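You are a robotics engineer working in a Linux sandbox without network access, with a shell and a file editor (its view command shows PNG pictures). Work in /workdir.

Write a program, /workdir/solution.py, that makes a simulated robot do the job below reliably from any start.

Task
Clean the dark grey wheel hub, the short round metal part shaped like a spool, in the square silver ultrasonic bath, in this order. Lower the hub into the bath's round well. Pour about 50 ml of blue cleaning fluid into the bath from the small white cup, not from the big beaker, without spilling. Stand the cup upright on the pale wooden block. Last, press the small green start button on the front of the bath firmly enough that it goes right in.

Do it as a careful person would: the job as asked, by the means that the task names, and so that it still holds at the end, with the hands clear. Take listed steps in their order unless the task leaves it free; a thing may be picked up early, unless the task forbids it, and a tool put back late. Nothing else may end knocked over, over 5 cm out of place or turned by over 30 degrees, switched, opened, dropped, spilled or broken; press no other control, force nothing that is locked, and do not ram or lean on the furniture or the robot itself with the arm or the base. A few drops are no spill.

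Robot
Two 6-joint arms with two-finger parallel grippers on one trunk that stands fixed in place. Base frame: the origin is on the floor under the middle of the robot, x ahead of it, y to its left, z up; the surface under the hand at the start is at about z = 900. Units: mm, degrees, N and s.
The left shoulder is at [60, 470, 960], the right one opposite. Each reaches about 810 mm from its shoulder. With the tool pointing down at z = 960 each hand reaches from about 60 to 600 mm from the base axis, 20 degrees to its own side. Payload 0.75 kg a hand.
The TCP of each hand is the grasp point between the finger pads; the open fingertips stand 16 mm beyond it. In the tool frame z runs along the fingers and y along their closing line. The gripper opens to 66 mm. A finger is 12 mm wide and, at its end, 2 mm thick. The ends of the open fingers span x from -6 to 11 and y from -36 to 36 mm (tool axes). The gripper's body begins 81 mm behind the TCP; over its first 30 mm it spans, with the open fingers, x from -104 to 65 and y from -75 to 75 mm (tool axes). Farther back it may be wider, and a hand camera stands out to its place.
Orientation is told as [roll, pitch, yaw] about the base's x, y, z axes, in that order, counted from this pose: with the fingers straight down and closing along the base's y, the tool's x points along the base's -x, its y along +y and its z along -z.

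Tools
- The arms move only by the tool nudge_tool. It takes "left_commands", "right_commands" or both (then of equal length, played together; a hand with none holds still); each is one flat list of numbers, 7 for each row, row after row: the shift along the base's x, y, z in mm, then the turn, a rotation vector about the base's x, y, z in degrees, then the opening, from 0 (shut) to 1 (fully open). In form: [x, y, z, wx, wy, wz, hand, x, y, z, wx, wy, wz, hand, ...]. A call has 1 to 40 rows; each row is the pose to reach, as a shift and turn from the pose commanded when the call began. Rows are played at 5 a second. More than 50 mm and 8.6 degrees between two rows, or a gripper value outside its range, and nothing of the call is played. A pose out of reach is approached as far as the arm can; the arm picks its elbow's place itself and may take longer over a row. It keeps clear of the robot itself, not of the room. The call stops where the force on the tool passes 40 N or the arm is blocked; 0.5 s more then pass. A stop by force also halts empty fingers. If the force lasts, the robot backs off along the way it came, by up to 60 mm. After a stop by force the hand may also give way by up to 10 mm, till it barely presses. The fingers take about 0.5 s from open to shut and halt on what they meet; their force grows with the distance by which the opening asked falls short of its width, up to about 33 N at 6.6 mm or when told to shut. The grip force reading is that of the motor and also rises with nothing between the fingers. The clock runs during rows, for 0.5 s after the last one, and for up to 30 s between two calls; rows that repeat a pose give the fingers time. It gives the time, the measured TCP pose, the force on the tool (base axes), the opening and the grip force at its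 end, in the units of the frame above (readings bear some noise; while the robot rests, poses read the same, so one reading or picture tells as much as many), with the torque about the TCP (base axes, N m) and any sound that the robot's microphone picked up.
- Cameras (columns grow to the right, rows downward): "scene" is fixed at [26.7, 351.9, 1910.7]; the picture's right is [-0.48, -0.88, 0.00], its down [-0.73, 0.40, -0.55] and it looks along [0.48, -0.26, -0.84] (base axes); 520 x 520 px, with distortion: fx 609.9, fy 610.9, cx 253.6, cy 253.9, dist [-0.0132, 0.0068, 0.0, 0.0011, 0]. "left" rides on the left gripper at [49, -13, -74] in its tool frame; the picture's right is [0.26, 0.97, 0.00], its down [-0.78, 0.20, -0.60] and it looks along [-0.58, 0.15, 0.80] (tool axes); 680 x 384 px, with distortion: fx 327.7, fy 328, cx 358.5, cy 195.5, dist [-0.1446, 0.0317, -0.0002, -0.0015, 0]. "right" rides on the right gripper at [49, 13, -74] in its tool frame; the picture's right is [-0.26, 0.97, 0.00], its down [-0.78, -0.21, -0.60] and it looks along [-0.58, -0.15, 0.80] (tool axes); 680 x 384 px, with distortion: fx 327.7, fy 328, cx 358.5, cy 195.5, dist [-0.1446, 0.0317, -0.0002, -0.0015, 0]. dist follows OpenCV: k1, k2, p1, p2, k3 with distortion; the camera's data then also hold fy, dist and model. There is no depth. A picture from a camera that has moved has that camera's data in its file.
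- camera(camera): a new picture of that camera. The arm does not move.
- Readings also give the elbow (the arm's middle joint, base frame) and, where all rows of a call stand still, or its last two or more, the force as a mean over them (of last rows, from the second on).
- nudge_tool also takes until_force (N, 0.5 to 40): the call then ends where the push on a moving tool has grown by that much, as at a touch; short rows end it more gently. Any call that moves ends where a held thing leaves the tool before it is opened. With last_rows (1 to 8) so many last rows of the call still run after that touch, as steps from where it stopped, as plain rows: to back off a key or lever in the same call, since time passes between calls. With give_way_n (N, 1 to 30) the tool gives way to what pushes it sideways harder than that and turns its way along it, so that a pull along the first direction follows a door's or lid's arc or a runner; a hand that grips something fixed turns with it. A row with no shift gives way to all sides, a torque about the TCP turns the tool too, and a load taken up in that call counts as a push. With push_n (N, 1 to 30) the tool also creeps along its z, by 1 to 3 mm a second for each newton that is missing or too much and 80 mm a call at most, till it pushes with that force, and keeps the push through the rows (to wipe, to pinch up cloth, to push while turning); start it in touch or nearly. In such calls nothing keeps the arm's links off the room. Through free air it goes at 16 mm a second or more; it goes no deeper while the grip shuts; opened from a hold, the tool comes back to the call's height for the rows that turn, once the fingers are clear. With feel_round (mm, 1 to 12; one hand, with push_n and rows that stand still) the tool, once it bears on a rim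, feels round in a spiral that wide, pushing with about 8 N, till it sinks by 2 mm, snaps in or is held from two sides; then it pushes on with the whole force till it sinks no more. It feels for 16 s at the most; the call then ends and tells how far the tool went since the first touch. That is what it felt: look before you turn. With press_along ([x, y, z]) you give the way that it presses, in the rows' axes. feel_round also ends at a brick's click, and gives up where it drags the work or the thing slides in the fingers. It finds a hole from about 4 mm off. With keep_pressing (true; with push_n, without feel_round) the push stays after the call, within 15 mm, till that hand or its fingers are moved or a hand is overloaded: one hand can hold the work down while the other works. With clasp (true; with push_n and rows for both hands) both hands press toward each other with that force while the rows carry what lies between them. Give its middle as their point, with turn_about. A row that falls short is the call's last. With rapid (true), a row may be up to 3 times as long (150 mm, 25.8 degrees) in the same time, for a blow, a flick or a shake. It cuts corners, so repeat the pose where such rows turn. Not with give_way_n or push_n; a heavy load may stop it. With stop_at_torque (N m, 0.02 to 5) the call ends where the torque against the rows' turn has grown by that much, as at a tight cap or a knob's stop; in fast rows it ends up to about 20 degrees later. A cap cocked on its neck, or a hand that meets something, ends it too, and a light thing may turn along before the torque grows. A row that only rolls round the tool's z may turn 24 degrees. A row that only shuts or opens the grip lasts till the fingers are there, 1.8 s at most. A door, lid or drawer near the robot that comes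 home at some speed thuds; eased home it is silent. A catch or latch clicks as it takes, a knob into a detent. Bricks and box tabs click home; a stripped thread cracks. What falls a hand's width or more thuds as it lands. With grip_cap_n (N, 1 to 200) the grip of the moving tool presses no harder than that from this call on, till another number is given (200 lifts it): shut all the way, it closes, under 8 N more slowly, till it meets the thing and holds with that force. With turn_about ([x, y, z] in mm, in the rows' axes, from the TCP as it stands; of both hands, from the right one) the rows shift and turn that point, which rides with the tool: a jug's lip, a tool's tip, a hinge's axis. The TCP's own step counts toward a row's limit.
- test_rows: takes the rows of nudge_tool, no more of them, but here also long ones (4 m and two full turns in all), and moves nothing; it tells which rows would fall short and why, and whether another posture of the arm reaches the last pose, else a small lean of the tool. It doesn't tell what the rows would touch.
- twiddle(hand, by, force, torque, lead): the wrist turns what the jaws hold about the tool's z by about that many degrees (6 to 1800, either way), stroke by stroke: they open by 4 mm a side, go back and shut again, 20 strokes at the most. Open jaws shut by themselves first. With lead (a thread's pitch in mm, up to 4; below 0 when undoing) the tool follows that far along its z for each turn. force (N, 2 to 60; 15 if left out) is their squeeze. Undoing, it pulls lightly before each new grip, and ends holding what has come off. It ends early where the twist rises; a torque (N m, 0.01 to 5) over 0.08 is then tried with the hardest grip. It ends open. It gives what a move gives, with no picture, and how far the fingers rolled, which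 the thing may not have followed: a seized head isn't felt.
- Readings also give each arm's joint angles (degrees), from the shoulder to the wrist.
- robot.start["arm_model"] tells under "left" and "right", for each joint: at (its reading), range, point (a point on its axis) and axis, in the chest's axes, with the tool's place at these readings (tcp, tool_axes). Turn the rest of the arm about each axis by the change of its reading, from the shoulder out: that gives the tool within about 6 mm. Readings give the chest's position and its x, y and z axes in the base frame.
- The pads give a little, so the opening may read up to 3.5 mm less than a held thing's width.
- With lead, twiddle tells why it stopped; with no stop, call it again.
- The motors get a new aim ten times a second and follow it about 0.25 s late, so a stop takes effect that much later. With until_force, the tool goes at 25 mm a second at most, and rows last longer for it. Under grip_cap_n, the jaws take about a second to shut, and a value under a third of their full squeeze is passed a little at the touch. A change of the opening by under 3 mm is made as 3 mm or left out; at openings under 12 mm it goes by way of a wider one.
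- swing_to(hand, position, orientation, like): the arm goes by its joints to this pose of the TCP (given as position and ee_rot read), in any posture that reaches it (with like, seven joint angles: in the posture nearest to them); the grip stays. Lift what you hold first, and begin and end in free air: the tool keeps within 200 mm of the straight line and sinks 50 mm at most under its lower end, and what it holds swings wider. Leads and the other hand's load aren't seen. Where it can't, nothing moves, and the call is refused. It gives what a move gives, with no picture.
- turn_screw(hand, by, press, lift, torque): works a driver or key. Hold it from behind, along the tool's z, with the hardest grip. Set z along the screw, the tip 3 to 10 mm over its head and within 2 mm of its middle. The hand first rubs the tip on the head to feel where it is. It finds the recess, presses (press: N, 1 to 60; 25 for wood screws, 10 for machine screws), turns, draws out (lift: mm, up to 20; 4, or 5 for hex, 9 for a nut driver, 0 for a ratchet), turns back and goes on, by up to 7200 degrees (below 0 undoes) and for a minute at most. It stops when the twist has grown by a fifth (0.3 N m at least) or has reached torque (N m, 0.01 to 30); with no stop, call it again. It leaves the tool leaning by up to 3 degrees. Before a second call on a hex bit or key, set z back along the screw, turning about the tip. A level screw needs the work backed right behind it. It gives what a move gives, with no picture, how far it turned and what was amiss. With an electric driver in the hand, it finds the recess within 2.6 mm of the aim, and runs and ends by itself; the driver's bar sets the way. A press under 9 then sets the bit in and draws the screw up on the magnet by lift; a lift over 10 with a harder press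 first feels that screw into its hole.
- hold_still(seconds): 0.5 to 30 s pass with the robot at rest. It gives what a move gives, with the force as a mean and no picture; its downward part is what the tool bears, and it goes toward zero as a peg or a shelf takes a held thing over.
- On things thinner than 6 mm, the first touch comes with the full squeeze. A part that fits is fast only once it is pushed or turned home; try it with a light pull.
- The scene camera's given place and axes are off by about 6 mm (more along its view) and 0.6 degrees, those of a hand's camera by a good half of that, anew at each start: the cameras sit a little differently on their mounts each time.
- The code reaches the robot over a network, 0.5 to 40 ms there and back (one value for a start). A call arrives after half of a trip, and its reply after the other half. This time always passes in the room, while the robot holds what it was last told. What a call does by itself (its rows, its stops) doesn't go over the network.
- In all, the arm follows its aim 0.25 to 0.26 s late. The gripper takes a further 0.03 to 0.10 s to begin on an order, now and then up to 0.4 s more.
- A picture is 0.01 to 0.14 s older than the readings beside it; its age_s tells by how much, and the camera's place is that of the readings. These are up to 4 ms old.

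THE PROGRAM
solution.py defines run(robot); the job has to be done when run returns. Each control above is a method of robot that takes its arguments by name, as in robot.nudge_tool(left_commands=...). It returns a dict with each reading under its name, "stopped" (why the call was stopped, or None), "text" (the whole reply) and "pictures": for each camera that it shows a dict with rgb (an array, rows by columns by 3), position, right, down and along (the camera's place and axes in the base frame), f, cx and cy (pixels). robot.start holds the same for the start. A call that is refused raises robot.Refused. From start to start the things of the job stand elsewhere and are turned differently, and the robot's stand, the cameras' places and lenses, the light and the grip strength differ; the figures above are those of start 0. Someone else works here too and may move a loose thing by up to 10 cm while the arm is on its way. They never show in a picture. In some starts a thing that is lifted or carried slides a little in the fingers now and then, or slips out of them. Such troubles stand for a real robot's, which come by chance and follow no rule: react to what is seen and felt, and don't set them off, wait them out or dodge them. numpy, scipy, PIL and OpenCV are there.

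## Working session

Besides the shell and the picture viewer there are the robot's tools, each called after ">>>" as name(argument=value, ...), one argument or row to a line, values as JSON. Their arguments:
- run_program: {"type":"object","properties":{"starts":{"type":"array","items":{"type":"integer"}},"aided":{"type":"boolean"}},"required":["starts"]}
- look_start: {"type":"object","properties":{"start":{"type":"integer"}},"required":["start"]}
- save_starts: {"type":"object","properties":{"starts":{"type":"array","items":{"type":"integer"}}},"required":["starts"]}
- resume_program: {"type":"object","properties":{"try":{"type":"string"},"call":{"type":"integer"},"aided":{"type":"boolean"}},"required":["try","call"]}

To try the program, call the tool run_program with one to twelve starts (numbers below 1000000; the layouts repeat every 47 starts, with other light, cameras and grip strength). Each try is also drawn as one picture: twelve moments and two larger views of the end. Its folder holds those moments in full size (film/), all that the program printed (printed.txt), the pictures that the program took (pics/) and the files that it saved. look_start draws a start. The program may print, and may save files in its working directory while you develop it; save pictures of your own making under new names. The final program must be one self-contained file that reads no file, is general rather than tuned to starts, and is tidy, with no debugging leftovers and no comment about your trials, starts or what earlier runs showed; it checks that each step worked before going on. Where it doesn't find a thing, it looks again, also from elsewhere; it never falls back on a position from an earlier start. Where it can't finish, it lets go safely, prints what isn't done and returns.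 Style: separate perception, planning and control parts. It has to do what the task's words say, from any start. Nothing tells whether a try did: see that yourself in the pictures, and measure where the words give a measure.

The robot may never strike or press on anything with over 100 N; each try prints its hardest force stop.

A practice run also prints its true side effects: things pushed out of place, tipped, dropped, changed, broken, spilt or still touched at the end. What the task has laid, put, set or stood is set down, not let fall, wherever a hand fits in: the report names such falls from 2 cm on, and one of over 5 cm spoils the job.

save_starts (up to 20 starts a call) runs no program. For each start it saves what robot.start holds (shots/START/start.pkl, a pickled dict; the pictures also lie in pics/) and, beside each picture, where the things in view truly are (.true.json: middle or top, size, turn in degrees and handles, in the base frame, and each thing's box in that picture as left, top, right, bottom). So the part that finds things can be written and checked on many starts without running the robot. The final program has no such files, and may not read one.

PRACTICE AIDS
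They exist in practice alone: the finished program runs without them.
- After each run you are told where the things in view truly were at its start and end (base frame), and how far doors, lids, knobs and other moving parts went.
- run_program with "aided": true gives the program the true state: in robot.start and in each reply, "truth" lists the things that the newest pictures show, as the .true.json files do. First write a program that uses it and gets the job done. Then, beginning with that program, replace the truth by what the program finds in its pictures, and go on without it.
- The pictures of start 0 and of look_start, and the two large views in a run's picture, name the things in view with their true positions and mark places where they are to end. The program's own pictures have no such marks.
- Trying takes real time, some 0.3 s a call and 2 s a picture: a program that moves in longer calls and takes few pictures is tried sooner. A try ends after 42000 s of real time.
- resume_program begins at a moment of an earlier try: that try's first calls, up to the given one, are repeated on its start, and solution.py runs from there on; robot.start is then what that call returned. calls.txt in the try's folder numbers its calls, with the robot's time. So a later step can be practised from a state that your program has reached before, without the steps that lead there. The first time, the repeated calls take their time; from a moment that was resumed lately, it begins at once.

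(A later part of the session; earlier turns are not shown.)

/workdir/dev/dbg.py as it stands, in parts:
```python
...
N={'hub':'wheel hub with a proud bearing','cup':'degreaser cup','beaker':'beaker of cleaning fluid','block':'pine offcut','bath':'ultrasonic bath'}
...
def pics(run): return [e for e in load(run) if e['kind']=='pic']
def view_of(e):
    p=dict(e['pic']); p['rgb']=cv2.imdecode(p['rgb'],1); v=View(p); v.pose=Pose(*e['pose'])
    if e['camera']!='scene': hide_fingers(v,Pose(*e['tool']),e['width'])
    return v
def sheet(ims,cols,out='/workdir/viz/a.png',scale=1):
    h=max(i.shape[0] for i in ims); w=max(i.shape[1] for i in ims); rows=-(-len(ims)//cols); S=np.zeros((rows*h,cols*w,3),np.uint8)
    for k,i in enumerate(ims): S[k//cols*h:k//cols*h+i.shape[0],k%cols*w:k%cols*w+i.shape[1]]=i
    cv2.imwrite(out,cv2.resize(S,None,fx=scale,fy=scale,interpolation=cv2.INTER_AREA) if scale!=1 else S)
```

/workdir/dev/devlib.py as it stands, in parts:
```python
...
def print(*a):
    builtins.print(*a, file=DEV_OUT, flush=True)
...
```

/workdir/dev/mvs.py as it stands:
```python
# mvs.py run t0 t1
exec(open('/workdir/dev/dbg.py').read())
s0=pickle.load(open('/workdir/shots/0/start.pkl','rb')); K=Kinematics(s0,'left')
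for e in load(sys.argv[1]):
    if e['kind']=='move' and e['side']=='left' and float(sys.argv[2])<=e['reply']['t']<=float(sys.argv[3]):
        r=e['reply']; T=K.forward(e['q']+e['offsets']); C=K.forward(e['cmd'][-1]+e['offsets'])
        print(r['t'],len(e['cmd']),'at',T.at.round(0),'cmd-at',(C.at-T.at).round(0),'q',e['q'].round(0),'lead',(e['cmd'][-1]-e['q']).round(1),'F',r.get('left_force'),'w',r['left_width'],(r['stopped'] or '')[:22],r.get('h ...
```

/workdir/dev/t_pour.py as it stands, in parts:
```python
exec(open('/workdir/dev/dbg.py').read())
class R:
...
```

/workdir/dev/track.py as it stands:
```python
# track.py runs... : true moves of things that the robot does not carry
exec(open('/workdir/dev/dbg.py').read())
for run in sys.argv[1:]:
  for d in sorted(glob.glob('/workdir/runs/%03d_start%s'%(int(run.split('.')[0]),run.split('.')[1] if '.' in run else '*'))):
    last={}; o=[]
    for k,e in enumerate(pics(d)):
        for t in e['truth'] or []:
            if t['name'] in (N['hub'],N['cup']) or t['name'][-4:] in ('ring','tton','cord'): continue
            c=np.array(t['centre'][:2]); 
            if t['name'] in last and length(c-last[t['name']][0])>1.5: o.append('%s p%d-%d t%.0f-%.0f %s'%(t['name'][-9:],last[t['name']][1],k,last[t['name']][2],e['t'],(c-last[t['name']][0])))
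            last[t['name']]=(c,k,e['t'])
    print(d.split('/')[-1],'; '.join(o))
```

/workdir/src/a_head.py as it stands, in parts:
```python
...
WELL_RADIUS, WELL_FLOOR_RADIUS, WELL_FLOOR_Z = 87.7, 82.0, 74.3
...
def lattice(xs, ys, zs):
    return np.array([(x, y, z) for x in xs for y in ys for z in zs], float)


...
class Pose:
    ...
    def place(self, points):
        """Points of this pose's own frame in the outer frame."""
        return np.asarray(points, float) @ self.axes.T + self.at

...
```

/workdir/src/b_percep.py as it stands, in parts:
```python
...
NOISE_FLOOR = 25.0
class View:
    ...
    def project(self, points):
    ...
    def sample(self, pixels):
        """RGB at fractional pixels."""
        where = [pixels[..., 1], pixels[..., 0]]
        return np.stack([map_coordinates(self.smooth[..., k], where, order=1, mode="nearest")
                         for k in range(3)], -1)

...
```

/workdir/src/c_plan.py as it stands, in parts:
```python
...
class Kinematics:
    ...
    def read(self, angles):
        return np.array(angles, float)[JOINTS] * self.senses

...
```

>>> run_program(
  starts=[31,32,37,38,39,74,110,147],
  aided=true,
)

```text
start 31: the program ran to its end; ended at 130 s after 101 calls; force stops 0; side effects: none; picture: runs/030_start31/film.png
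truly, at the start (base frame, mm): wheel hub with a proud bearing middle [249.0, 124.0, 922.0], turned -178.0 degrees; ultrasonic bath middle [575.0, 166.0, 970.0], turned -84.0 degrees; degreaser cup middle [402.0, 183.0, 935.0], turned 168.0 degrees; pine offcut middle [316.0, -45.0, 917.0], turned 31.0 degrees; ultrasonic bath start button middle [476.0, 90.0, 935.0], slid to -0.0 (shut 0.0, open 4.0); beaker of cleaning fluid middle [418.0, 380.0, 965.0], turned 90.0 degrees; tarnished brass strip middle [279.0, -465.0, 906.0], turned 90.0 degrees; red charger lead middle [401.0, 565.0, 908.0]; red charger clip middle [438.0, 610.0, 946.0], turned 90.0 degrees; oily rag middle [320.0, 294.0, 902.0], its own corners [[375.0, 267.0, 901.0], [373.0, 267.0, 903.0], [265.0, 269.0, 903.0], [266.0, 269.0, 901.0]], 72% lying open; rusty steel bar middle [338.0, -250.0, 906.0], turned -90.0 degrees; greasy sprocket middle [310.0, -700.0, 901.0], turned 90.0 degrees; car charger dial middle [597.0, 608.0, 975.0], turned to 0.0 degrees (shut 0.0, open 140.0); black charger lead middle [401.0, 735.0, 908.0]; hub bearing middle [249.0, 124.0, 950.0], slid to 0.0 (shut 0.0, open 9.0); bench polisher switch middle [565.0, -250.0, 934.0], turned to -14.0 degrees (shut -14.0, open 14.0)
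truly, at the end (base frame, mm): wheel hub with a proud bearing middle [556.0, 135.0, 996.0], turned 176.0 degrees; ultrasonic bath middle [575.0, 166.0, 970.0], turned -84.0 degrees; degreaser cup middle [318.0, -44.0, 969.0], turned 137.0 degrees; pine offcut middle [316.0, -45.0, 917.0], turned 30.0 degrees; ultrasonic bath start button middle [476.0, 90.0, 935.0], slid to -0.0 (shut 0.0, open 4.0); hub bearing middle [556.0, 135.0, 1024.0], slid to 0.0 (shut 0.0, open 9.0); oily rag middle [320.0, 294.0, 902.0], its own corners [[375.0, 267.0, 901.0], [373.0, 267.0, 903.0], [265.0, 269.0, 903.0], [266.0, 269.0, 901.0]], 72% lying open; tarnished brass strip middle [279.0, -465.0, 906.0], turned 90.0 degrees; rusty steel bar middle [338.0, -250.0, 906.0], turned -90.0 degrees; beaker of cleaning fluid middle [418.0, 380.0, 965.0], turned 90.0 degrees; bench polisher switch middle [565.0, -250.0, 934.0], turned to -14.0 degrees (shut -14.0, open 14.0); ultrasonic bath cord middle [772.0, 164.0, 939.0]; wire wheel and mop middle [638.0, -250.0, 1030.0], turned to 0.0 degrees (shut 0.0, open 360.0); greasy sprocket middle [310.0, -700.0, 901.0], turned 90.0 degrees; ultrasonic bath plug middle [837.0, 150.0, 1080.0], turned -90.0 degrees
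truly, parts that move: ultrasonic bath start button slides from 0 (shut) to 4 (open) mm: -0 at the start, -0 to 4 on the way, -0 at the end; car charger dial turns from 0 (shut) to 140 (open) degrees: 0 at the start, 0 to 0 on the way, 0 at the end; hub bearing slides from 0 (shut) to 9 (open) mm: 0 at the start, 0 to 0 on the way, 0 at the end; bench polisher switch turns from -14 (shut) to 14 (open) degrees: -14 at the start, -14 to -14 on the way, -14 at the end; wire wheel and mop turns from 0 (shut) to 360 (open) degrees: 0 at the start, 0 to 0 on the way, 0 at the end; earth strips drawer slides from 0 (shut) to 115 (open) mm: 0 at the start, 0 to 0 on the way, 0 at the end; drill chuck turns from 0 (shut) to 360 (open) degrees: 0 at the start, 0 to 0 on the way, 0 at the end; speaker strips drawer slides from 0 (shut) to 115 (open) mm: 0 at the start, 0 to 0 on the way, 0 at the end
SETBACK 29.9 the hub is no longer where it was
POUR t 111.3 V 78.4 last 68.9
LEFT 27.2 poured 51.2 t 118.3
PRESS 0 [ 1.3 -2.4 -4.9] True [-14.4, 12.4, 0.7] t 128.7
DONE t 130.4

start 32: the program ran to its end; ended at 132 s after 86 calls; force stops 0; side effects: none; picture: runs/030_start32/film.png
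truly, at the start (base frame, mm): wheel hub with a proud bearing middle [293.0, 183.0, 922.0], turned -33.0 degrees; ultrasonic bath middle [644.0, 125.0, 970.0], turned -104.0 degrees; degreaser cup middle [401.0, 86.0, 935.0], turned 46.0 degrees; pine offcut middle [329.0, -65.0, 917.0], turned -140.0 degrees; ultrasonic bath start button middle [525.0, 86.0, 935.0], slid to -0.0 (shut 0.0, open 4.0); beaker of cleaning fluid middle [418.0, 380.0, 965.0], turned 90.0 degrees; tarnished brass strip middle [279.0, -465.0, 906.0], turned 90.0 degrees; red charger lead middle [401.0, 565.0, 908.0]; red charger clip middle [438.0, 610.0, 946.0], turned 90.0 degrees; oily rag middle [320.0, 294.0, 902.0], its own corners [[375.0, 267.0, 901.0], [373.0, 267.0, 903.0], [265.0, 269.0, 903.0], [266.0, 269.0, 901.0]], 72% lying open; black charger clip middle [438.0, 690.0, 946.0], turned 90.0 degrees; rusty steel bar middle [338.0, -250.0, 906.0], turned -90.0 degrees; greasy sprocket middle [310.0, -700.0, 901.0], turned 90.0 degrees; hub bearing middle [293.0, 183.0, 950.0], slid to 0.0 (shut 0.0, open 9.0); car charger dial middle [597.0, 608.0, 975.0], turned to 0.0 degrees (shut 0.0, open 140.0); black charger lead middle [401.0, 735.0, 908.0]
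truly, at the end (base frame, mm): wheel hub with a proud bearing middle [648.0, 156.0, 996.0], turned 5.0 degrees; ultrasonic bath middle [645.0, 124.0, 970.0], turned -103.0 degrees; degreaser cup middle [333.0, -68.0, 969.0], turned 41.0 degrees; pine offcut middle [329.0, -65.0, 917.0], turned -140.0 degrees; ultrasonic bath start button middle [527.0, 85.0, 935.0], slid to -0.0 (shut 0.0, open 4.0); hub bearing middle [648.0, 156.0, 1024.0], slid to 0.0 (shut 0.0, open 9.0); oily rag middle [320.0, 294.0, 902.0], its own corners [[375.0, 267.0, 901.0], [373.0, 267.0, 903.0], [265.0, 269.0, 903.0], [266.0, 269.0, 901.0]], 72% lying open; beaker of cleaning fluid middle [418.0, 380.0, 965.0], turned 90.0 degrees; rusty steel bar middle [338.0, -250.0, 906.0], turned -90.0 degrees; tarnished brass strip middle [279.0, -465.0, 906.0], turned 90.0 degrees; ultrasonic bath cord middle [812.0, 118.0, 943.0]; bench polisher switch middle [565.0, -250.0, 934.0], turned to -14.0 degrees (shut -14.0, open 14.0); ultrasonic bath plug middle [837.0, 150.0, 1080.0], turned -90.0 degrees; wire wheel and mop middle [638.0, -250.0, 1030.0], turned to 0.0 degrees (shut 0.0, open 360.0)
truly, parts that move: ultrasonic bath start button slides from 0 (shut) to 4 (open) mm: -0 at the start, -0 to 4 on the way, -0 at the end; hub bearing slides from 0 (shut) to 9 (open) mm: 0 at the start, 0 to 0 on the way, 0 at the end; car charger dial turns from 0 (shut) to 140 (open) degrees: 0 at the start, 0 to 0 on the way, 0 at the end; bench polisher switch turns from -14 (shut) to 14 (open) degrees: -14 at the start, -14 to -14 on the way, -14 at the end; wire wheel and mop turns from 0 (shut) to 360 (open) degrees: 0 at the start, 0 to 0 on the way, 0 at the end; earth strips drawer slides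 from 0 (shut) to 115 (open) mm: 0 at the start, 0 to 0 on the way, 0 at the end; speaker strips drawer slides from 0 (shut) to 115 (open) mm: 0 at the start, 0 to 0 on the way, 0 at the end; bell strips drawer slides from 0 (shut) to 115 (open) mm: 0 at the start, 0 to 0 on the way, 0 at the end
POUR t 110.6 V 87.1 last 65.7
LEFT 41.6 poured 45.6 t 118.7
PRESS 0 [ 5.4 -0.2 -2.2] False [-14.1, 13.7, 1.7] t 128.8
PRESS 1 [ 8.5 -2.2 -3.6] True [-17.7, 14.3, 1.8] t 130.0
DONE t 131.7

start 37: the program ran to its end; ended at 130 s after 93 calls; force stops 0; side effects: none; picture: runs/030_start37/film.png
truly, at the start (base frame, mm): wheel hub with a proud bearing middle [274.0, 93.0, 922.0], turned -167.0 degrees; ultrasonic bath middle [676.0, 224.0, 970.0], turned -97.0 degrees; degreaser cup middle [443.0, 109.0, 935.0], turned 115.0 degrees; pine offcut middle [292.0, -39.0, 917.0], turned -9.0 degrees; ultrasonic bath start button middle [564.0, 172.0, 935.0], slid to -0.0 (shut 0.0, open 4.0); tarnished brass strip middle [279.0, -515.0, 906.0], turned 90.0 degrees; red charger clip middle [438.0, 560.0, 946.0], turned 90.0 degrees; beaker of cleaning fluid middle [418.0, 330.0, 965.0], turned 90.0 degrees; red charger lead middle [401.0, 515.0, 908.0]; rusty steel bar middle [338.0, -300.0, 906.0], turned -90.0 degrees; oily rag middle [320.0, 244.0, 902.0], its own corners [[375.0, 217.0, 901.0], [373.0, 217.0, 903.0], [265.0, 219.0, 903.0], [266.0, 219.0, 901.0]], 72% lying open; black charger lead middle [401.0, 685.0, 908.0]; car charger dial middle [597.0, 558.0, 975.0], turned to 0.0 degrees (shut 0.0, open 140.0); greasy sprocket middle [310.0, -750.0, 901.0], turned 90.0 degrees; bench polisher switch middle [565.0, -300.0, 934.0], turned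 to -14.0 degrees (shut -14.0, open 14.0); wire wheel and mop middle [638.0, -300.0, 1030.0], turned to 0.0 degrees (shut 0.0, open 360.0)
truly, at the end (base frame, mm): wheel hub with a proud bearing middle [666.0, 188.0, 996.0], turned -137.0 degrees; ultrasonic bath middle [679.0, 224.0, 970.0], turned -96.0 degrees; degreaser cup middle [293.0, -41.0, 969.0], turned 78.0 degrees; pine offcut middle [291.0, -39.0, 917.0], turned -9.0 degrees; ultrasonic bath start button middle [567.0, 170.0, 935.0], slid to -0.0 (shut 0.0, open 4.0); hub bearing middle [666.0, 188.0, 1024.0], slid to 0.0 (shut 0.0, open 9.0); beaker of cleaning fluid middle [418.0, 330.0, 965.0], turned 90.0 degrees; oily rag middle [320.0, 244.0, 902.0], its own corners [[375.0, 217.0, 901.0], [373.0, 217.0, 903.0], [265.0, 219.0, 903.0], [266.0, 219.0, 901.0]], 72% lying open; rusty steel bar middle [338.0, -300.0, 906.0], turned -90.0 degrees; tarnished brass strip middle [279.0, -515.0, 906.0], turned 90.0 degrees; ultrasonic bath cord middle [814.0, 150.0, 940.0]; ultrasonic bath plug middle [837.0, 100.0, 1080.0], turned -90.0 degrees; bench polisher switch middle [565.0, -300.0, 934.0], turned to -14.0 degrees (shut -14.0, open 14.0); red charger lead middle [401.0, 515.0, 908.0]; wire wheel and mop middle [638.0, -300.0, 1030.0], turned to 0.0 degrees (shut 0.0, open 360.0); car charger dial middle [597.0, 558.0, 975.0], turned to 0.0 degrees (shut 0.0, open 140.0)
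truly, parts that move: ultrasonic bath start button slides from 0 (shut) to 4 (open) mm: -0 at the start, -0 to 4 on the way, -0 at the end; car charger dial turns from 0 (shut) to 140 (open) degrees: 0 at the start, 0 to 0 on the way, 0 at the end; bench polisher switch turns from -14 (shut) to 14 (open) degrees: -14 at the start, -14 to -14 on the way, -14 at the end; wire wheel and mop turns from 0 (shut) to 360 (open) degrees: 0 at the start, 0 to 0 on the way, 0 at the end; hub bearing slides from 0 (shut) to 9 (open) mm: 0 at the start, 0 to 0 on the way, 0 at the end; bell strips drawer slides from 0 (shut) to 115 (open) mm: 0 at the start, 0 to 0 on the way, 0 at the end; earth strips drawer slides from 0 (shut) to 115 (open) mm: 0 at the start, 0 to 0 on the way, 0 at the end; trailer strips drawer slides from 0 (shut) to 115 (open) mm: 0 at the start, 0 to 0 on the way, 0 at the end
POUR t 108.0 V 83.3 last 67.1
LEFT 24.5 poured 58.8 t 117.5
PRESS 0 [ 2.9 -4.3 -5.3] True [-22.7, 13.6, 2.2] t 128.6
DONE t 130.3

start 38: the program ran to its end; ended at 116 s after 89 calls; force stops 0; side effects: none; picture: runs/030_start38/film.png
truly, at the start (base frame, mm): wheel hub with a proud bearing middle [350.0, 171.0, 922.0], turned -14.0 degrees; ultrasonic bath middle [666.0, 250.0, 970.0], turned -90.0 degrees; degreaser cup middle [519.0, 74.0, 935.0], turned -122.0 degrees; pine offcut middle [342.0, -19.0, 917.0], turned -141.0 degrees; ultrasonic bath start button middle [560.0, 185.0, 935.0], slid to -0.0 (shut 0.0, open 4.0); tarnished brass strip middle [329.0, -415.0, 906.0], turned 90.0 degrees; beaker of cleaning fluid middle [468.0, 430.0, 965.0], turned 90.0 degrees; oily rag middle [370.0, 344.0, 902.0], its own corners [[425.0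, 317.0, 901.0], [423.0, 317.0, 903.0], [315.0, 319.0, 903.0], [316.0, 319.0, 901.0]], 72% lying open; greasy sprocket middle [360.0, -650.0, 901.0], turned 90.0 degrees; red charger lead middle [451.0, 615.0, 908.0]; red charger clip middle [488.0, 660.0, 946.0], turned 90.0 degrees; hub bearing middle [350.0, 171.0, 950.0], slid to 0.0 (shut 0.0, open 9.0); rusty steel bar middle [388.0, -200.0, 906.0], turned -90.0 degrees; black charger clip middle [488.0, 740.0, 946.0], turned 90.0 degrees; black charger lead middle [451.0, 785.0, 908.0]; car charger dial middle [647.0, 658.0, 975.0], turned to 0.0 degrees (shut 0.0, open 140.0)
truly, at the end (base frame, mm): wheel hub with a proud bearing middle [656.0, 212.0, 996.0], turned 2.0 degrees; ultrasonic bath middle [667.0, 250.0, 970.0], turned -89.0 degrees; degreaser cup middle [343.0, -21.0, 969.0], turned -141.0 degrees; pine offcut middle [342.0, -19.0, 917.0], turned -141.0 degrees; ultrasonic bath start button middle [562.0, 184.0, 935.0], slid to -0.0 (shut 0.0, open 4.0); hub bearing middle [656.0, 212.0, 1024.0], slid to 0.0 (shut 0.0, open 9.0); oily rag middle [370.0, 344.0, 902.0], its own corners [[425.0, 317.0, 901.0], [423.0, 317.0, 903.0], [315.0, 319.0, 903.0], [316.0, 319.0, 901.0]], 72% lying open; beaker of cleaning fluid middle [468.0, 430.0, 965.0], turned 90.0 degrees; tarnished brass strip middle [329.0, -415.0, 906.0], turned 90.0 degrees; rusty steel bar middle [388.0, -200.0, 906.0], turned -90.0 degrees; ultrasonic bath cord middle [849.0, 224.0, 938.0]; ultrasonic bath plug middle [887.0, 200.0, 1080.0], turned -90.0 degrees; bench polisher switch middle [615.0, -200.0, 934.0], turned to -14.0 degrees (shut -14.0, open 14.0); wire wheel and mop middle [688.0, -200.0, 1030.0], turned to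 0.0 degrees (shut 0.0, open 360.0); red charger lead middle [451.0, 615.0, 908.0]
truly, parts that move: ultrasonic bath start button slides from 0 (shut) to 4 (open) mm: -0 at the start, -0 to 4 on the way, -0 at the end; hub bearing slides from 0 (shut) to 9 (open) mm: 0 at the start, 0 to 0 on the way, 0 at the end; car charger dial turns from 0 (shut) to 140 (open) degrees: 0 at the start, 0 to 0 on the way, 0 at the end; earth strips drawer slides from 0 (shut) to 115 (open) mm: 0 at the start, 0 to 0 on the way, 0 at the end; bell strips drawer slides from 0 (shut) to 115 (open) mm: 0 at the start, 0 to 0 on the way, 0 at the end; bench polisher switch turns from -14 (shut) to 14 (open) degrees: -14 at the start, -14 to -14 on the way, -14 at the end; wire wheel and mop turns from 0 (shut) to 360 (open) degrees: 0 at the start, 0 to 0 on the way, 0 at the end; speaker strips drawer slides from 0 (shut) to 115 (open) mm: 0 at the start, 0 to 0 on the way, 0 at the end
POUR t 96.6 V 90.9 last 64.4
LEFT 39.8 poured 51.1 t 104.5
PRESS 0 [ 2.6 -4.  -3.3] True [-20.3, 9.3, 1.9] t 114.8
DONE t 116.5

start 39: the program ran to its end; ended at 120 s after 85 calls; force stops 0; side effects: none; picture: runs/030_start39/film.png
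truly, at the start (base frame, mm): wheel hub with a proud bearing middle [341.0, 195.0, 922.0], turned 145.0 degrees; ultrasonic bath middle [679.0, 258.0, 970.0], turned -88.0 degrees; degreaser cup middle [308.0, 80.0, 935.0], turned 164.0 degrees; pine offcut middle [478.0, -85.0, 917.0], turned -74.0 degrees; ultrasonic bath start button middle [575.0, 189.0, 935.0], slid to -0.0 (shut 0.0, open 4.0); tarnished brass strip middle [329.0, -465.0, 906.0], turned 90.0 degrees; beaker of cleaning fluid middle [468.0, 380.0, 965.0], turned 90.0 degrees; red charger lead middle [451.0, 565.0, 908.0]; red charger clip middle [488.0, 610.0, 946.0], turned 90.0 degrees; oily rag middle [370.0, 294.0, 902.0], its own corners [[425.0, 267.0, 901.0], [423.0, 267.0, 903.0], [315.0, 269.0, 903.0], [316.0, 269.0, 901.0]], 72% lying open; rusty steel bar middle [388.0, -250.0, 906.0], turned -90.0 degrees; greasy sprocket middle [360.0, -700.0, 901.0], turned 90.0 degrees; hub bearing middle [341.0, 195.0, 950.0], slid to 0.0 (shut 0.0, open 9.0); black charger clip middle [488.0, 690.0, 946.0], turned 90.0 degrees; black charger lead middle [451.0, 735.0, 908.0]; car charger dial middle [647.0, 608.0, 975.0], turned to 0.0 degrees (shut 0.0, open 140.0)
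truly, at the end (base frame, mm): wheel hub with a proud bearing middle [660.0, 223.0, 996.0], turned -169.0 degrees; ultrasonic bath middle [682.0, 258.0, 970.0], turned -87.0 degrees; degreaser cup middle [476.0, -83.0, 969.0], turned 157.0 degrees; pine offcut middle [478.0, -85.0, 917.0], turned -74.0 degrees; ultrasonic bath start button middle [579.0, 188.0, 935.0], slid to -0.0 (shut 0.0, open 4.0); hub bearing middle [660.0, 223.0, 1024.0], slid to 0.0 (shut 0.0, open 9.0); oily rag middle [370.0, 294.0, 902.0], its own corners [[425.0, 267.0, 901.0], [423.0, 267.0, 903.0], [315.0, 269.0, 903.0], [316.0, 269.0, 901.0]], 72% lying open; beaker of cleaning fluid middle [468.0, 380.0, 965.0], turned 90.0 degrees; tarnished brass strip middle [329.0, -465.0, 906.0], turned 90.0 degrees; rusty steel bar middle [388.0, -250.0, 906.0], turned -90.0 degrees; ultrasonic bath cord middle [858.0, 208.0, 940.0]; ultrasonic bath plug middle [887.0, 150.0, 1080.0], turned -90.0 degrees; bench polisher switch middle [615.0, -250.0, 934.0], turned to -14.0 degrees (shut -14.0, open 14.0); red charger lead middle [451.0, 565.0, 908.0]; wire wheel and mop middle [688.0, -250.0, 1030.0], turned to 0.0 degrees (shut 0.0, open 360.0); greasy sprocket middle [360.0, -700.0, 901.0], turned 90.0 degrees
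truly, parts that move: ultrasonic bath start button slides from 0 (shut) to 4 (open) mm: -0 at the start, -0 to 4 on the way, -0 at the end; hub bearing slides from 0 (shut) to 9 (open) mm: 0 at the start, 0 to 0 on the way, 0 at the end; car charger dial turns from 0 (shut) to 140 (open) degrees: 0 at the start, 0 to 0 on the way, 0 at the end; bench polisher switch turns from -14 (shut) to 14 (open) degrees: -14 at the start, -14 to -14 on the way, -14 at the end; bell strips drawer slides from 0 (shut) to 115 (open) mm: 0 at the start, 0 to 0 on the way, 0 at the end; wire wheel and mop turns from 0 (shut) to 360 (open) degrees: 0 at the start, 0 to 0 on the way, 0 at the end; earth strips drawer slides from 0 (shut) to 115 (open) mm: 0 at the start, 0 to 0 on the way, 0 at the end; speaker strips drawer slides from 0 (shut) to 115 (open) mm: 0 at the start, 0 to 0 on the way, 0 at the end
POUR t 100.5 V 77.5 last 69.2
LEFT 31.9 poured 45.6 t 108.1
PRESS 0 [ 2.7 -4.  -3.4] True [-18.9, 9.1, 0.8] t 118.7
DONE t 120.4

start 74: the program ran to its end; ended at 130 s after 87 calls; force stops 0; side effects: none; picture: runs/030_start74/film.png
truly, at the start (base frame, mm): wheel hub with a proud bearing middle [306.0, 112.0, 922.0], turned 161.0 degrees; ultrasonic bath middle [688.0, 165.0, 970.0], turned -92.0 degrees; degreaser cup middle [503.0, 204.0, 935.0], turned 32.0 degrees; pine offcut middle [330.0, -53.0, 917.0], turned -58.0 degrees; ultrasonic bath start button middle [580.0, 103.0, 935.0], slid to -0.0 (shut 0.0, open 4.0); tarnished brass strip middle [329.0, -465.0, 906.0], turned 90.0 degrees; beaker of cleaning fluid middle [468.0, 380.0, 965.0], turned 90.0 degrees; red charger lead middle [451.0, 565.0, 908.0]; red charger clip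 middle [488.0, 610.0, 946.0], turned 90.0 degrees; oily rag middle [370.0, 294.0, 902.0], its own corners [[425.0, 267.0, 901.0], [423.0, 267.0, 903.0], [315.0, 269.0, 903.0], [316.0, 269.0, 901.0]], 72% lying open; greasy sprocket middle [360.0, -700.0, 901.0], turned 90.0 degrees; rusty steel bar middle [388.0, -250.0, 906.0], turned -90.0 degrees; black charger lead middle [451.0, 735.0, 908.0]; hub bearing middle [306.0, 112.0, 950.0], slid to 0.0 (shut 0.0, open 9.0); car charger dial middle [647.0, 608.0, 975.0], turned to 0.0 degrees (shut 0.0, open 140.0); bench polisher switch middle [615.0, -250.0, 934.0], turned to -14.0 degrees (shut -14.0, open 14.0)
truly, at the end (base frame, mm): wheel hub with a proud bearing middle [671.0, 156.0, 996.0], turned -162.0 degrees; ultrasonic bath middle [713.0, 164.0, 970.0], turned -93.0 degrees; degreaser cup middle [333.0, -54.0, 969.0], turned -7.0 degrees; pine offcut middle [330.0, -53.0, 917.0], turned -58.0 degrees; ultrasonic bath start button middle [604.0, 105.0, 935.0], slid to -0.0 (shut 0.0, open 4.0); hub bearing middle [671.0, 156.0, 1024.0], slid to 0.0 (shut 0.0, open 9.0); oily rag middle [370.0, 294.0, 902.0], its own corners [[425.0, 267.0, 901.0], [423.0, 267.0, 903.0], [315.0, 269.0, 903.0], [316.0, 269.0, 901.0]], 72% lying open; beaker of cleaning fluid middle [468.0, 380.0, 965.0], turned 90.0 degrees; tarnished brass strip middle [329.0, -465.0, 906.0], turned 90.0 degrees; rusty steel bar middle [388.0, -250.0, 906.0], turned -90.0 degrees; ultrasonic bath cord middle [874.0, 151.0, 939.0]; bench polisher switch middle [615.0, -250.0, 934.0], turned to -14.0 degrees (shut -14.0, open 14.0); ultrasonic bath plug middle [887.0, 150.0, 1080.0], turned -90.0 degrees; wire wheel and mop middle [688.0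, -250.0, 1030.0], turned to 0.0 degrees (shut 0.0, open 360.0)
truly, parts that move: ultrasonic bath start button slides from 0 (shut) to 4 (open) mm: -0 at the start, -0 to 3.9 on the way, -0 at the end; hub bearing slides from 0 (shut) to 9 (open) mm: 0 at the start, 0 to 0 on the way, 0 at the end; car charger dial turns from 0 (shut) to 140 (open) degrees: 0 at the start, 0 to 0 on the way, 0 at the end; bench polisher switch turns from -14 (shut) to 14 (open) degrees: -14 at the start, -14 to -14 on the way, -14 at the end; earth strips drawer slides from 0 (shut) to 115 (open) mm: 0 at the start, 0 to 0 on the way, 0 at the end; speaker strips drawer slides from 0 (shut) to 115 (open) mm: 0 at the start, 0 to 0 on the way, 0 at the end; speaker relays drawer slides from 0 (shut) to 115 (open) mm: 0 at the start, 0 to 0 on the way, 0 at the end; bell strips drawer slides from 0 (shut) to 115 (open) mm: 0 at the start, 0 to 0 on the way, 0 at the end
POUR t 108.2 V 85.8 last 66.2
LEFT 36.2 poured 49.6 t 118.2
PRESS 0 [ 1.6 -4.2 -3.1] True [-17.9, 13.4, 1.1] t 128.7
DONE t 130.4

start 110: the program ran to its end; ended at 117 s after 74 calls; force stops 0; side effects: none; picture: runs/030_start110/film.png
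truly, at the start (base frame, mm): wheel hub with a proud bearing middle [264.0, 292.0, 922.0], turned -117.0 degrees; ultrasonic bath middle [705.0, 297.0, 973.0], turned -99.0 degrees; degreaser cup middle [283.0, 189.0, 935.0], turned 178.0 degrees; pine offcut middle [403.0, 29.0, 917.0], turned 160.0 degrees; ultrasonic bath start button middle [591.0, 248.0, 935.0], slid to -0.0 (shut 0.0, open 4.0); beaker of cleaning fluid middle [418.0, 480.0, 965.0], turned 90.0 degrees; oily rag middle [320.0, 394.0, 902.0], its own corners [[375.0, 367.0, 901.0], [373.0, 367.0, 903.0], [265.0, 369.0, 903.0], [266.0, 369.0, 901.0]], 72% lying open; tarnished brass strip middle [279.0, -365.0, 906.0], turned 90.0 degrees; hub bearing middle [264.0, 292.0, 950.0], slid to 0.0 (shut 0.0, open 9.0); greasy sprocket middle [310.0, -600.0, 901.0], turned 90.0 degrees; red charger lead middle [401.0, 665.0, 908.0]; red charger clip middle [438.0, 710.0, 946.0], turned 90.0 degrees; drill chuck middle [518.0, -750.0, 1243.0], turned to 0.0 degrees (shut 0.0, open 360.0); rusty steel bar middle [338.0, -150.0, 906.0], turned -90.0 degrees; car charger dial middle [597.0, 708.0, 975.0], turned to 0.0 degrees (shut 0.0, open 140.0)
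truly, at the end (base frame, mm): wheel hub with a proud bearing middle [671.0, 297.0, 998.0], turned -46.0 degrees; ultrasonic bath middle [707.0, 295.0, 973.0], turned -97.0 degrees; degreaser cup middle [401.0, 30.0, 969.0], turned 175.0 degrees; pine offcut middle [403.0, 29.0, 917.0], turned 160.0 degrees; ultrasonic bath start button middle [595.0, 244.0, 935.0], slid to -0.0 (shut 0.0, open 4.0); hub bearing middle [670.0, 297.0, 1026.0], slid to 0.0 (shut 0.0, open 9.0); beaker of cleaning fluid middle [418.0, 480.0, 965.0], turned 90.0 degrees; tarnished brass strip middle [279.0, -365.0, 906.0], turned 90.0 degrees; oily rag middle [320.0, 394.0, 902.0], its own corners [[375.0, 367.0, 901.0], [373.0, 367.0, 903.0], [265.0, 369.0, 903.0], [266.0, 369.0, 901.0]], 72% lying open; ultrasonic bath cord middle [825.0, 279.0, 938.0]; ultrasonic bath plug middle [837.0, 250.0, 1080.0], turned -90.0 degrees; greasy sprocket middle [310.0, -600.0, 901.0], turned 90.0 degrees; rusty steel bar middle [338.0, -150.0, 906.0], turned -90.0 degrees; bench polisher switch middle [565.0, -150.0, 934.0], turned to -14.0 degrees (shut -14.0, open 14.0); wire wheel and mop middle [638.0, -150.0, 1030.0], turned to 0.0 degrees (shut 0.0, open 360.0); drill chuck middle [518.0, -750.0, 1243.0], turned to 0.0 degrees (shut 0.0, open 360.0)
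truly, parts that move: ultrasonic bath start button slides from 0 (shut) to 4 (open) mm: -0 at the start, -0 to 4 on the way, -0 at the end; hub bearing slides from 0 (shut) to 9 (open) mm: 0 at the start, 0 to 0 on the way, 0 at the end; drill chuck turns from 0 (shut) to 360 (open) degrees: 0 at the start, 0 to 0 on the way, 0 at the end; car charger dial turns from 0 (shut) to 140 (open) degrees: 0 at the start, 0 to 0 on the way, 0 at the end; earth strips drawer slides from 0 (shut) to 115 (open) mm: 0 at the start, 0 to 0 on the way, 0 at the end; speaker strips drawer slides from 0 (shut) to 115 (open) mm: 0 at the start, 0 to 0 on the way, 0 at the end; speaker relays drawer slides from 0 (shut) to 115 (open) mm: 0 at the start, 0 to 0 on the way, 0 at the end; lamp strips drawer slides from 0 (shut) to 115 (open) mm: 0 at the start, 0 to 0 on the way, 0 at the end
SETBACK 47.5 stopped in row 7 (left hand): the held thing left the tool; the commanded pose is now the measured one
POUR t 96.5 V 79.1 last 68.6
LEFT 29.3 poured 49.8 t 103.8
PRESS 0 [ 4.6 -1.9 -2.2] True [-18.5, 6.8, 2.5] t 114.9
DONE t 116.6

start 147: the program ran to its end; ended at 145 s after 92 calls; force stops 1, the hardest at 40 N; side effects: none; picture: runs/030_start147/film.png
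truly, at the start (base frame, mm): wheel hub with a proud bearing middle [251.0, 119.0, 922.0], turned 112.0 degrees; ultrasonic bath middle [627.0, 48.0, 970.0], turned -103.0 degrees; degreaser cup middle [415.0, -11.0, 935.0], turned -160.0 degrees; pine offcut middle [446.0, -209.0, 917.0], turned -92.0 degrees; ultrasonic bath start button middle [509.0, 8.0, 935.0], slid to -0.0 (shut 0.0, open 4.0); red charger clip middle [438.0, 510.0, 946.0], turned 90.0 degrees; red charger lead middle [401.0, 465.0, 908.0]; tarnished brass strip middle [279.0, -565.0, 906.0], turned 90.0 degrees; black charger clip middle [438.0, 590.0, 946.0], turned 90.0 degrees; rusty steel bar middle [338.0, -350.0, 906.0], turned -90.0 degrees; beaker of cleaning fluid middle [418.0, 280.0, 965.0], turned 90.0 degrees; black charger lead middle [401.0, 635.0, 908.0]; car charger dial middle [597.0, 508.0, 975.0], turned to 0.0 degrees (shut 0.0, open 140.0); bench polisher switch middle [565.0, -350.0, 934.0], turned to -14.0 degrees (shut -14.0, open 14.0); oily rag middle [320.0, 194.0, 902.0], its own corners [[375.0, 167.0, 901.0], [373.0, 167.0, 903.0], [265.0, 169.0, 903.0], [266.0, 169.0, 901.0]], 72% lying open; wire wheel and mop middle [638.0, -350.0, 1030.0], turned to 0.0 degrees (shut 0.0, open 360.0)
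truly, at the end (base frame, mm): wheel hub with a proud bearing middle [596.0, 48.0, 996.0], turned 137.0 degrees; ultrasonic bath middle [628.0, 47.0, 970.0], turned -103.0 degrees; degreaser cup middle [438.0, -173.0, 969.0], turned -179.0 degrees; pine offcut middle [446.0, -209.0, 917.0], turned -92.0 degrees; ultrasonic bath start button middle [510.0, 7.0, 935.0], slid to -0.0 (shut 0.0, open 4.0); hub bearing middle [596.0, 48.0, 1024.0], slid to 0.0 (shut 0.0, open 9.0); beaker of cleaning fluid middle [418.0, 280.0, 965.0], turned 90.0 degrees; rusty steel bar middle [338.0, -350.0, 906.0], turned -90.0 degrees; tarnished brass strip middle [279.0, -565.0, 906.0], turned 90.0 degrees; bench polisher switch middle [565.0, -350.0, 934.0], turned to -14.0 degrees (shut -14.0, open 14.0); wire wheel and mop middle [638.0, -350.0, 1030.0], turned to 0.0 degrees (shut 0.0, open 360.0); ultrasonic bath cord middle [804.0, 31.0, 941.0]; ultrasonic bath plug middle [837.0, 50.0, 1080.0], turned -90.0 degrees
truly, parts that move: ultrasonic bath start button slides from 0 (shut) to 4 (open) mm: -0 at the start, -0 to 4 on the way, -0 at the end; car charger dial turns from 0 (shut) to 140 (open) degrees: 0 at the start, 0 to 0 on the way, 0 at the end; bench polisher switch turns from -14 (shut) to 14 (open) degrees: -14 at the start, -14 to -14 on the way, -14 at the end; wire wheel and mop turns from 0 (shut) to 360 (open) degrees: 0 at the start, 0 to 0 on the way, 0 at the end; hub bearing slides from 0 (shut) to 9 (open) mm: 0 at the start, 0 to 0 on the way, 0 at the end; earth strips drawer slides from 0 (shut) to 115 (open) mm: 0 at the start, 0 to 0 on the way, 0 at the end; bell strips drawer slides from 0 (shut) to 115 (open) mm: 0 at the start, 0 to 0 on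 the way, 0 at the end; speaker relays drawer slides from 0 (shut) to 115 (open) mm: 0 at the start, 0 to 0 on the way, 0 at the end
POUR t 113.7 V 95.5 last 62.9
LEFT 47.0 poured 48.5 t 128.9
PRESS 0 [ 1.2 -4.6 -6.2] True [-19.8, 20.3, 0.6] t 143.0
DONE t 144.7
```

```bash
cd /workdir && grep -B9 -A5 "SETBACK 47.5" runs/030_start110/out.txt | cut -c1-170; python3 dev/mvs.py 30.110 36 50 | cut -c1-200; echo; grep -E "fluid|lean [0-9.]+ \(|POUR|LEFT" runs/030_start37/out.txt | tail -9 | cut -c1-150; grep "grip \[" runs/030_start37/out.txt | tail -5| cut -c1-80; python3 dev/mvs.py 30.37 104 118 | cut -c1-200; python3 dev/track.py 30.74 24.27 25.27
```

```text
     grip [-1.1  1.  64.5] tilt 35.8 width 29.3 t 36.3 pinch 7.560975609756097
  low way [array([515., 318., 991.])]
 p12 left hub held at [515.7 316.4 922. ] lean 0.7 sup 0.82 view 0.81 true [522.0, 298.0, 945.0] err [-6. 18.  1.]
     grip [-1.1  1.1 64.4] tilt 35.8 width 29.3 t 40.5 pinch 7.804878048780488
 p13 left hub held at [ 639.5  318.8 1065.6] lean 4.3 sup 0.80 view 0.83 true [645.0, 297.0, 1090.0] err [-6. 22.  4.]
     grip [-1.   0.9 70.3] tilt 35.5 width 29.0 t 43.6 pinch 1.951219512195122
 p14 right bath check at [696.7 303.4 899.4] lean 0.3 sup 0.82 view 0.67 true [705.0, 297.0, 973.0] err [-8.  6. -1.]
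  !! 46.8 {'stopped': 'stopped in row 7 (left hand): the held thing left the tool; the commanded pose is now the measured one'}
Setback: stopped in row 7 (left hand): the held thing left the tool; the commanded pose is now the measured one
SETBACK 47.5 stopped in row 7 (left hand): the held thing left the tool; the commanded pose is now the measured one
 p15 left hub  at [659.3 330.6 973. ] lean 2.7 sup 0.88 view 1.00 true [668.0, 299.0, 998.0] err [-9. 32. -2.]
     offsets [-0.  -0.3 -0.2  3.4  2.9 -3.2] now [658.5 325.  973.4] 0.9 doubt [ 0.3  0.2  0.9  0.8  0.7 19.8]
 p16 left block  at [405.7  52.7 902.9] lean 1.4 sup 1.00 view 0.84 true [403.0, 29.0, 917.0] err [ 3. 24.  3.]
     offsets [-0.  -0.1 -0.1  3.4  2.3 -3.5] now [405.5  49.6 901.8] 1.0 doubt [0.3 0.3 0.8 1.2 0.8 0.2]
 p17 right block note at [394.7  45.3 926.9] lean 3.8 sup 0.89 view 1.00 true [403.0, 29.0, 917.0] err [-8. 16. 27.]
36.3 5 at [260. 305. 991.] cmd-at [ 3. -2. 13.] q [-39. -40. 144.  -6.  38.   5.] lead [ 0.6 -1.2 -1.1 -1.1  0.2  1.3] F [5.7, -1.4, -12.6] w 29.3  
40.5 17 at [515. 317. 986.] cmd-at [ 4. -1. 11.] q [-18.   5. 106.  -5.  32.   3.] lead [ 0.1 -0.4 -1.   0.2 -0.  -0.3] F [-12.6, 4.6, -6.5] w 29.3  
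43.6 10 at [ 633.  320. 1135.] cmd-at [-1.  3. 14.] q [-17.  24.  50.   4.  64. -12.] lead [ 0.2 -1.1 -0.1  0.3 -0.8 -0.2] F [-7.4, 2.5, -3.1] w 29.0  
46.8 9 at [ 660.  302. 1081.] cmd-at [ 0. -5. -2.] q [-18.  30.  52.   6.  57. -15.] lead [-0.6  0.6 -0.8  0.5  0.5 -0.6] F [1.8, -0.7, 1.7] w 0.0 stopped in row 7 (left 
47.5 1 at [ 661.  301. 1084.] cmd-at [-2.  2. 17.] q [-18.  30.  52.   6.  56. -15.] lead [ 0.1 -1.3 -0.3  0.2 -0.1 -0.1] F [13.6, -4.7, 6.9] w 0.0  

  fluid 81.35037567000698
  fluid 82.5 cup lean 0.5 ('true', 1)
  fluid 83.1 cup lean 5.1 ('true', 5)
  fluid 83.3 cup lean 0.7 ('true', 1)
  cup lean 29.4 ('true', 32)
POUR t 108.0 V 83.3 last 67.1
  fluid 24.5 cup lean 7.3 ('true', 4)
LEFT 24.5 poured 58.8 t 117.5
The hub is in the bath, the fluid poured, the cup on the block and the bath started.
     grip [-7.8  2.4 25.1] tilt 44.8 width 57.7 t 93.0 pinch 0.0
     grip [-8.   2.4 23.4] tilt 40.3 width 57.3 t 99.7 pinch 0.0
     grip [-8.1  2.4 23.4] tilt 40.3 width 57.3 t 102.8 pinch 0.0
     grip [-8.8  1.5 21.3] tilt 36.6 width 56.8 t 108.0 pinch 0.0
     grip [-9.1  3.5 15.4] tilt 41.0 width 55.6 t 117.5 pinch 0.0
107.1 17 at [ 663.  185. 1076.] cmd-at [-0.  1. 11.] q [-21.  42.  34. -16.  61. 156.] lead [ 0.1 -0.5 -0.8 -0.2  0.2 -0. ] F [7.7, -4.0, 7.7] w 56.8  
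108.0 2 at [ 662.  186. 1079.] cmd-at [-5.  1. 34.] q [-21.  42.  34. -15.  62. 155.] lead [-0.1 -2.5 -0.6 -0.2 -0.2 -0.1] F [-12.1, 4.0, -11.1] w 56.8  
112.8 21 at [ 649.  213. 1090.] cmd-at [-7.  5. 38.] q [-21.  39.  34.  -8.  68. 129.] lead [ 0.  -3.  -0.8  0.5  0.3 -0. ] F [7.2, -2.7, -5.5] w 55.6  
117.5 21 at [ 275.  -36. 1001.] cmd-at [-0. -0.  3.] q [-72.  17.  85.  23.  44. 139.] lead [-0.  -0.4  0.2  0.1 -0.4 -0.1] F [1.2, -2.6, 6.7] w 55.6  
030_start74 
024_start27 onic bath p30-31 t109-119 [ 8. -1.]; onic bath p46-47 t158-167 [17. -1.]
025_start27 onic bath p33-34 t100-109 [20. -1.]
```

```bash
cd /workdir && ls -d runs/02[1-8]* runs/030* | wc -l; grep "^SETBACK" runs/02[1-8]*/out.txt runs/030*/out.txt | grep -v forced | sed 's/runs.//;s/.out.txt:SETBACK//' | cut -c1-95; sed -n '/^def plan_well/,/^def plan_low_carry/p;/^def plan_pour/,/^def before_pour/p' src/c_plan.py
```

```text
75
021_start13 25.6 the hub is no longer where it was
021_start4 29.7 stopped in row 6 (left hand): the held thing left the tool; the commanded pose 
021_start4 69.8 the hub is nowhere to be seen
021_start4 111.3 the hub is nowhere to be seen
021_start4 152.5 the hub is nowhere to be seen
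021_start4 193.3 the hub is nowhere to be seen
021_start6 95.0 there is no way to reach the block and the button
021_start6 154.9 there is no way to reach the block and the button
021_start6 183.0 there is no way to reach the block and the button
021_start6 222.8 there is no way to reach the block and the button
021_start8 22.9 the hub is no longer where it was
021_start9 107.8 the block does not bear the cup
021_start92 117.5 stopped in row 5 (left hand): the force on the tool passed its limit at 45 N 
021_start9 133.4 the cup is not seen standing on the block
022_start15 40.1 stopped in row 20 (left hand): the force on the tool passed its limit at 82 N 
022_start22 61.9 there is no way to reach the block and the button
022_start22 76.0 there is no way to reach the block and the button
022_start9 29.8 stopped in row 4 (left hand): the held thing left the tool; the commanded pose 
023_start2 23.3 the hub is no longer where it was
024_start13 32.0 the hub is no longer where it was
024_start20 23.1 the hub is no longer where it was
024_start24 104.2 stopped in row 27 (left hand): the force on the tool passed its limit at 46 N
024_start27 57.1 stopped in row 6 (left hand): the held thing left the tool; the commanded pose
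025_start11 25.8 the hub is no longer where it was
025_start12 49.6 stopped in row 11 (left hand): the held thing left the tool; the commanded pos
025_start12 78.8 the hub is nowhere to be seen
025_start12 108.6 the hub is nowhere to be seen
025_start12 138.5 the hub is nowhere to be seen
025_start12 168.4 the hub is nowhere to be seen
025_start13 29.9 the hub is no longer where it was
025_start8 24.6 the hub is no longer where it was
027_start12 26.2 the hub is no longer where it was
028_start37 32.8 the hub is no longer where it was
028_start39 93.8 stopped in row 3 (left hand): the held thing left the tool; the commanded pose
030_start110 47.5 stopped in row 7 (left hand): the held thing left the tool; the commanded pos
030_start31 29.9 the hub is no longer where it was
def plan_well(kinematics, bath, grip, side):
    """The merit and the tool poses of the best way down into the well, to its side away from the pour."""
    bath, options = bath.upright(), []
    for aside, swing in itertools.product((85, 70, 55, 40, 25), (0, -12, 12, 22)):
        spot = bath.at - HUB_OFF_MIDDLE * about_z(kinematics.heading(bath.at) + side * aside)[:, 0]
        tool = turned_to(grip, kinematics.heading(spot) + swing)
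        pivot = spot + (WELL_FLOOR_Z + 25) * UP
        down = kinematics.leaned(tool.shifted(spot + WELL_FLOOR_Z * UP), pivot, 10)
        if down:
            lean = (down @ grip.inverse()).lean
            way = way_down(kinematics, bath, down.shifted(UP * HUB_RADIUS * math.sin(math.radians(lean))), pivot)
            hand = np.vstack([hand_points(pose, HUB_OPENING) for pose in way])
            room = min(gaps(BATH, bath, hand).min(), 18.0) + min(gaps(BATH, bath, down.place(HAND_BODY)).min(), 14.0)
            value = (room + min(headroom(hand), 25.0) + 0.22 * min(kinematics.bend(down), 30.0)
                     + 0.15 * aside - 0.7 * lean - 0.03 * abs(swing))
            if min(kinematics.spare(pose) for pose in way) > -2:
                options.append((value, (value, way)))
    return best_of(options) or (None, None)


def plan_low_carry(kinematics, things, tool, grip):
def plan_pour(kinematics, things, grip, side, tilts):
    """The lowest pour over these tilts whose stream stays well inside the rim and misses the hub."""
    bath, hub, options = things[BATH].upright(), things[HUB].upright(), []
    for swing, pitch in lattice((0, -10, -20), (40, 45, 50, 55, 60), (0,))[:, :2]:
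        heading = kinematics.heading(bath.at) + side * swing
        middle = Pour(Pose(bath.at + (BATH_HEIGHT + 24) * UP, aim(heading, pitch, rolled=True)), grip, side)
        tools = [middle.tool(tilt) for tilt in tilts]
        cups = [tool @ grip.inverse() for tool in tools]
        if cups[-1].lean < tilts[-1] - 1:
            continue
        hand = np.vstack([hand_points(tool, 2 * CUP_FOOT_RADIUS) for tool in tools])
        body, falls = np.vstack([cup.place(CUP_BODY) for cup in cups]), np.array([stream(cup) for cup in cups[1:]])
        for shift in lattice(range(-48, 49, 8), range(-56, 57, 8), (0,)) @ about_z(heading).T:
            inside = WELL_RADIUS - np.linalg.norm(falls + (shift - bath.at)[:2], axis=2).max()
            if inside < 15:
                continue
            off_hub = np.linalg.norm(falls[:, 1:] + (shift - hub.at)[:2], axis=2).min() - HUB_RADIUS
            for rise in range(0, 60, 4):
                moved = shift + rise * UP
                if min(gaps(BATH, bath, hand + moved).min() - 4, gaps(BATH, bath, body + moved).min(),
                       (body + moved)[:, 2].min() - hub.at[2] - HUB_TOP_Z) > 11:
                    break
            spare = min(kinematics.spare(tool.shifted(moved)) for tool in tools)
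            if spare > 0:
                value = min(inside, 35) + 0.7 * min(off_hub, 25) - 0.3 * rise - 0.2 * pitch + 0.2 * min(spare, 15)
                options.append((value, middle.shifted(moved)))
    return best_of(options)


def before_pour(kinematics, pour):
```

```bash
cd /workdir && grep -n "WELL_FLOOR_RADIUS\s*[,=]\|HUB_OFF_MIDDLE =\|HUB_OFF_MIDDLE," src/a_head.py src/c_plan.py; cat > dev/t_change.py <<'E'
exec(open('/workdir/dev/dbg.py').read())
def changed_share(before, after, points):
    ratios = np.log((after.sample(after.project(points)).mean(1) + NOISE_FLOOR) / (before.sample(before.project(points)).mean(1) + NOISE_FLOOR))
    return [float(np.mean(np.abs(ratios - np.median(ratios)) > t)) for t in (0.1,0.15,0.25)]
ims=[]
for d in sorted(glob.glob('/workdir/runs/02[1-8]*')+glob.glob('/workdir/runs/030*')):
    try: txt=open(d+'/out.txt').read()
    except: continue
    if len(set(l.split()[0] for l in txt.splitlines() if ' scene ' in l))<2: continue
    ps=[(k,e) for k,e in enumerate(pics(d)) if e['camera']=='scene']
    f=[f for f in ps[0][1]['fits'] if f[0]=='bath'][0]; bath=Pose(f[1],f[2]); v0=view_of(ps[0][1])
    g=lattice(range(-60,61,4),range(-60,61,4),(WELL_FLOOR_Z+30,)); g=bath.place(g[np.linalg.norm(g[:,:2],axis=1)<60])
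    for k,e in ps[1:3]:
        v=view_of(e); T={t['name']:t for t in e['truth']}; h=T.get(N['hub'],{}).get('centre')
        print(d.split('/')[-1],k,np.round(changed_share(v0,v,g),2),h)
        if d.endswith('025_start12') and k==ps[1][0]:
            c=v.project(g).mean(0).astype(int)
            for w in (v0,v): ims.append(cv2.resize(w.rgb[c[1]-70:c[1]+70,max(c[0]-70,0):c[0]+70,::-1].astype('uint8'),None,fx=3,fy=3,interpolation=cv2.INTER_CUBIC))
sheet(ims,2)
E
python3 dev/t_change.py
```

```text
src/a_head.py:33:WELL_RADIUS, WELL_FLOOR_RADIUS, WELL_FLOOR_Z = 87.7, 82.0, 74.3
src/c_plan.py:253:TRAVEL_Z, HUB_TRAVEL_Z, HUB_OFF_MIDDLE = 1105.0, 1135.0, 37.0
021_start4 14 [0. 0. 0.] [130.0, 156.0, 868.0]
021_start4 24 [0. 0. 0.] [130.0, 156.0, 868.0]
022_start14 7 [0. 0. 0.] [302.0, 170.0, 922.0]
022_start14 18 [0.42 0.35 0.29] [536.0, 114.0, 996.0]
022_start15 18 [0. 0. 0.] [263.0, 204.0, 922.0]
022_start9 14 [0. 0. 0.] [312.0, 212.0, 922.0]
023_start22 3 [0. 0. 0.] [260.0, 89.0, 922.0]
023_start7 3 [0. 0. 0.] [309.0, 169.0, 922.0]
024_start24 8 [0. 0. 0.] [286.0, 90.0, 922.0]
024_start24 24 [0.6  0.48 0.34] [653.0, 149.0, 996.0]
024_start27 8 [0. 0. 0.] [306.0, 112.0, 922.0]
024_start27 20 [0. 0. 0.] [352.0, 79.0, 922.0]
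024_start28 2 [0. 0. 0.] [274.0, 95.0, 922.0]
025_start12 17 [0.61 0.53 0.33] [655.0, 286.0, 1007.0]
025_start12 25 [0.61 0.53 0.33] [655.0, 286.0, 1007.0]
027_start14 19 [0.39 0.34 0.27] [535.0, 110.0, 996.0]
027_start29 2 [0.08 0.05 0.03] [282.0, 113.0, 922.0]
027_start31 24 [0.78 0.69 0.52] [570.0, 134.0, 996.0]
028_start39 34 [0. 0. 0.] [521.0, 166.0, 922.0]
```

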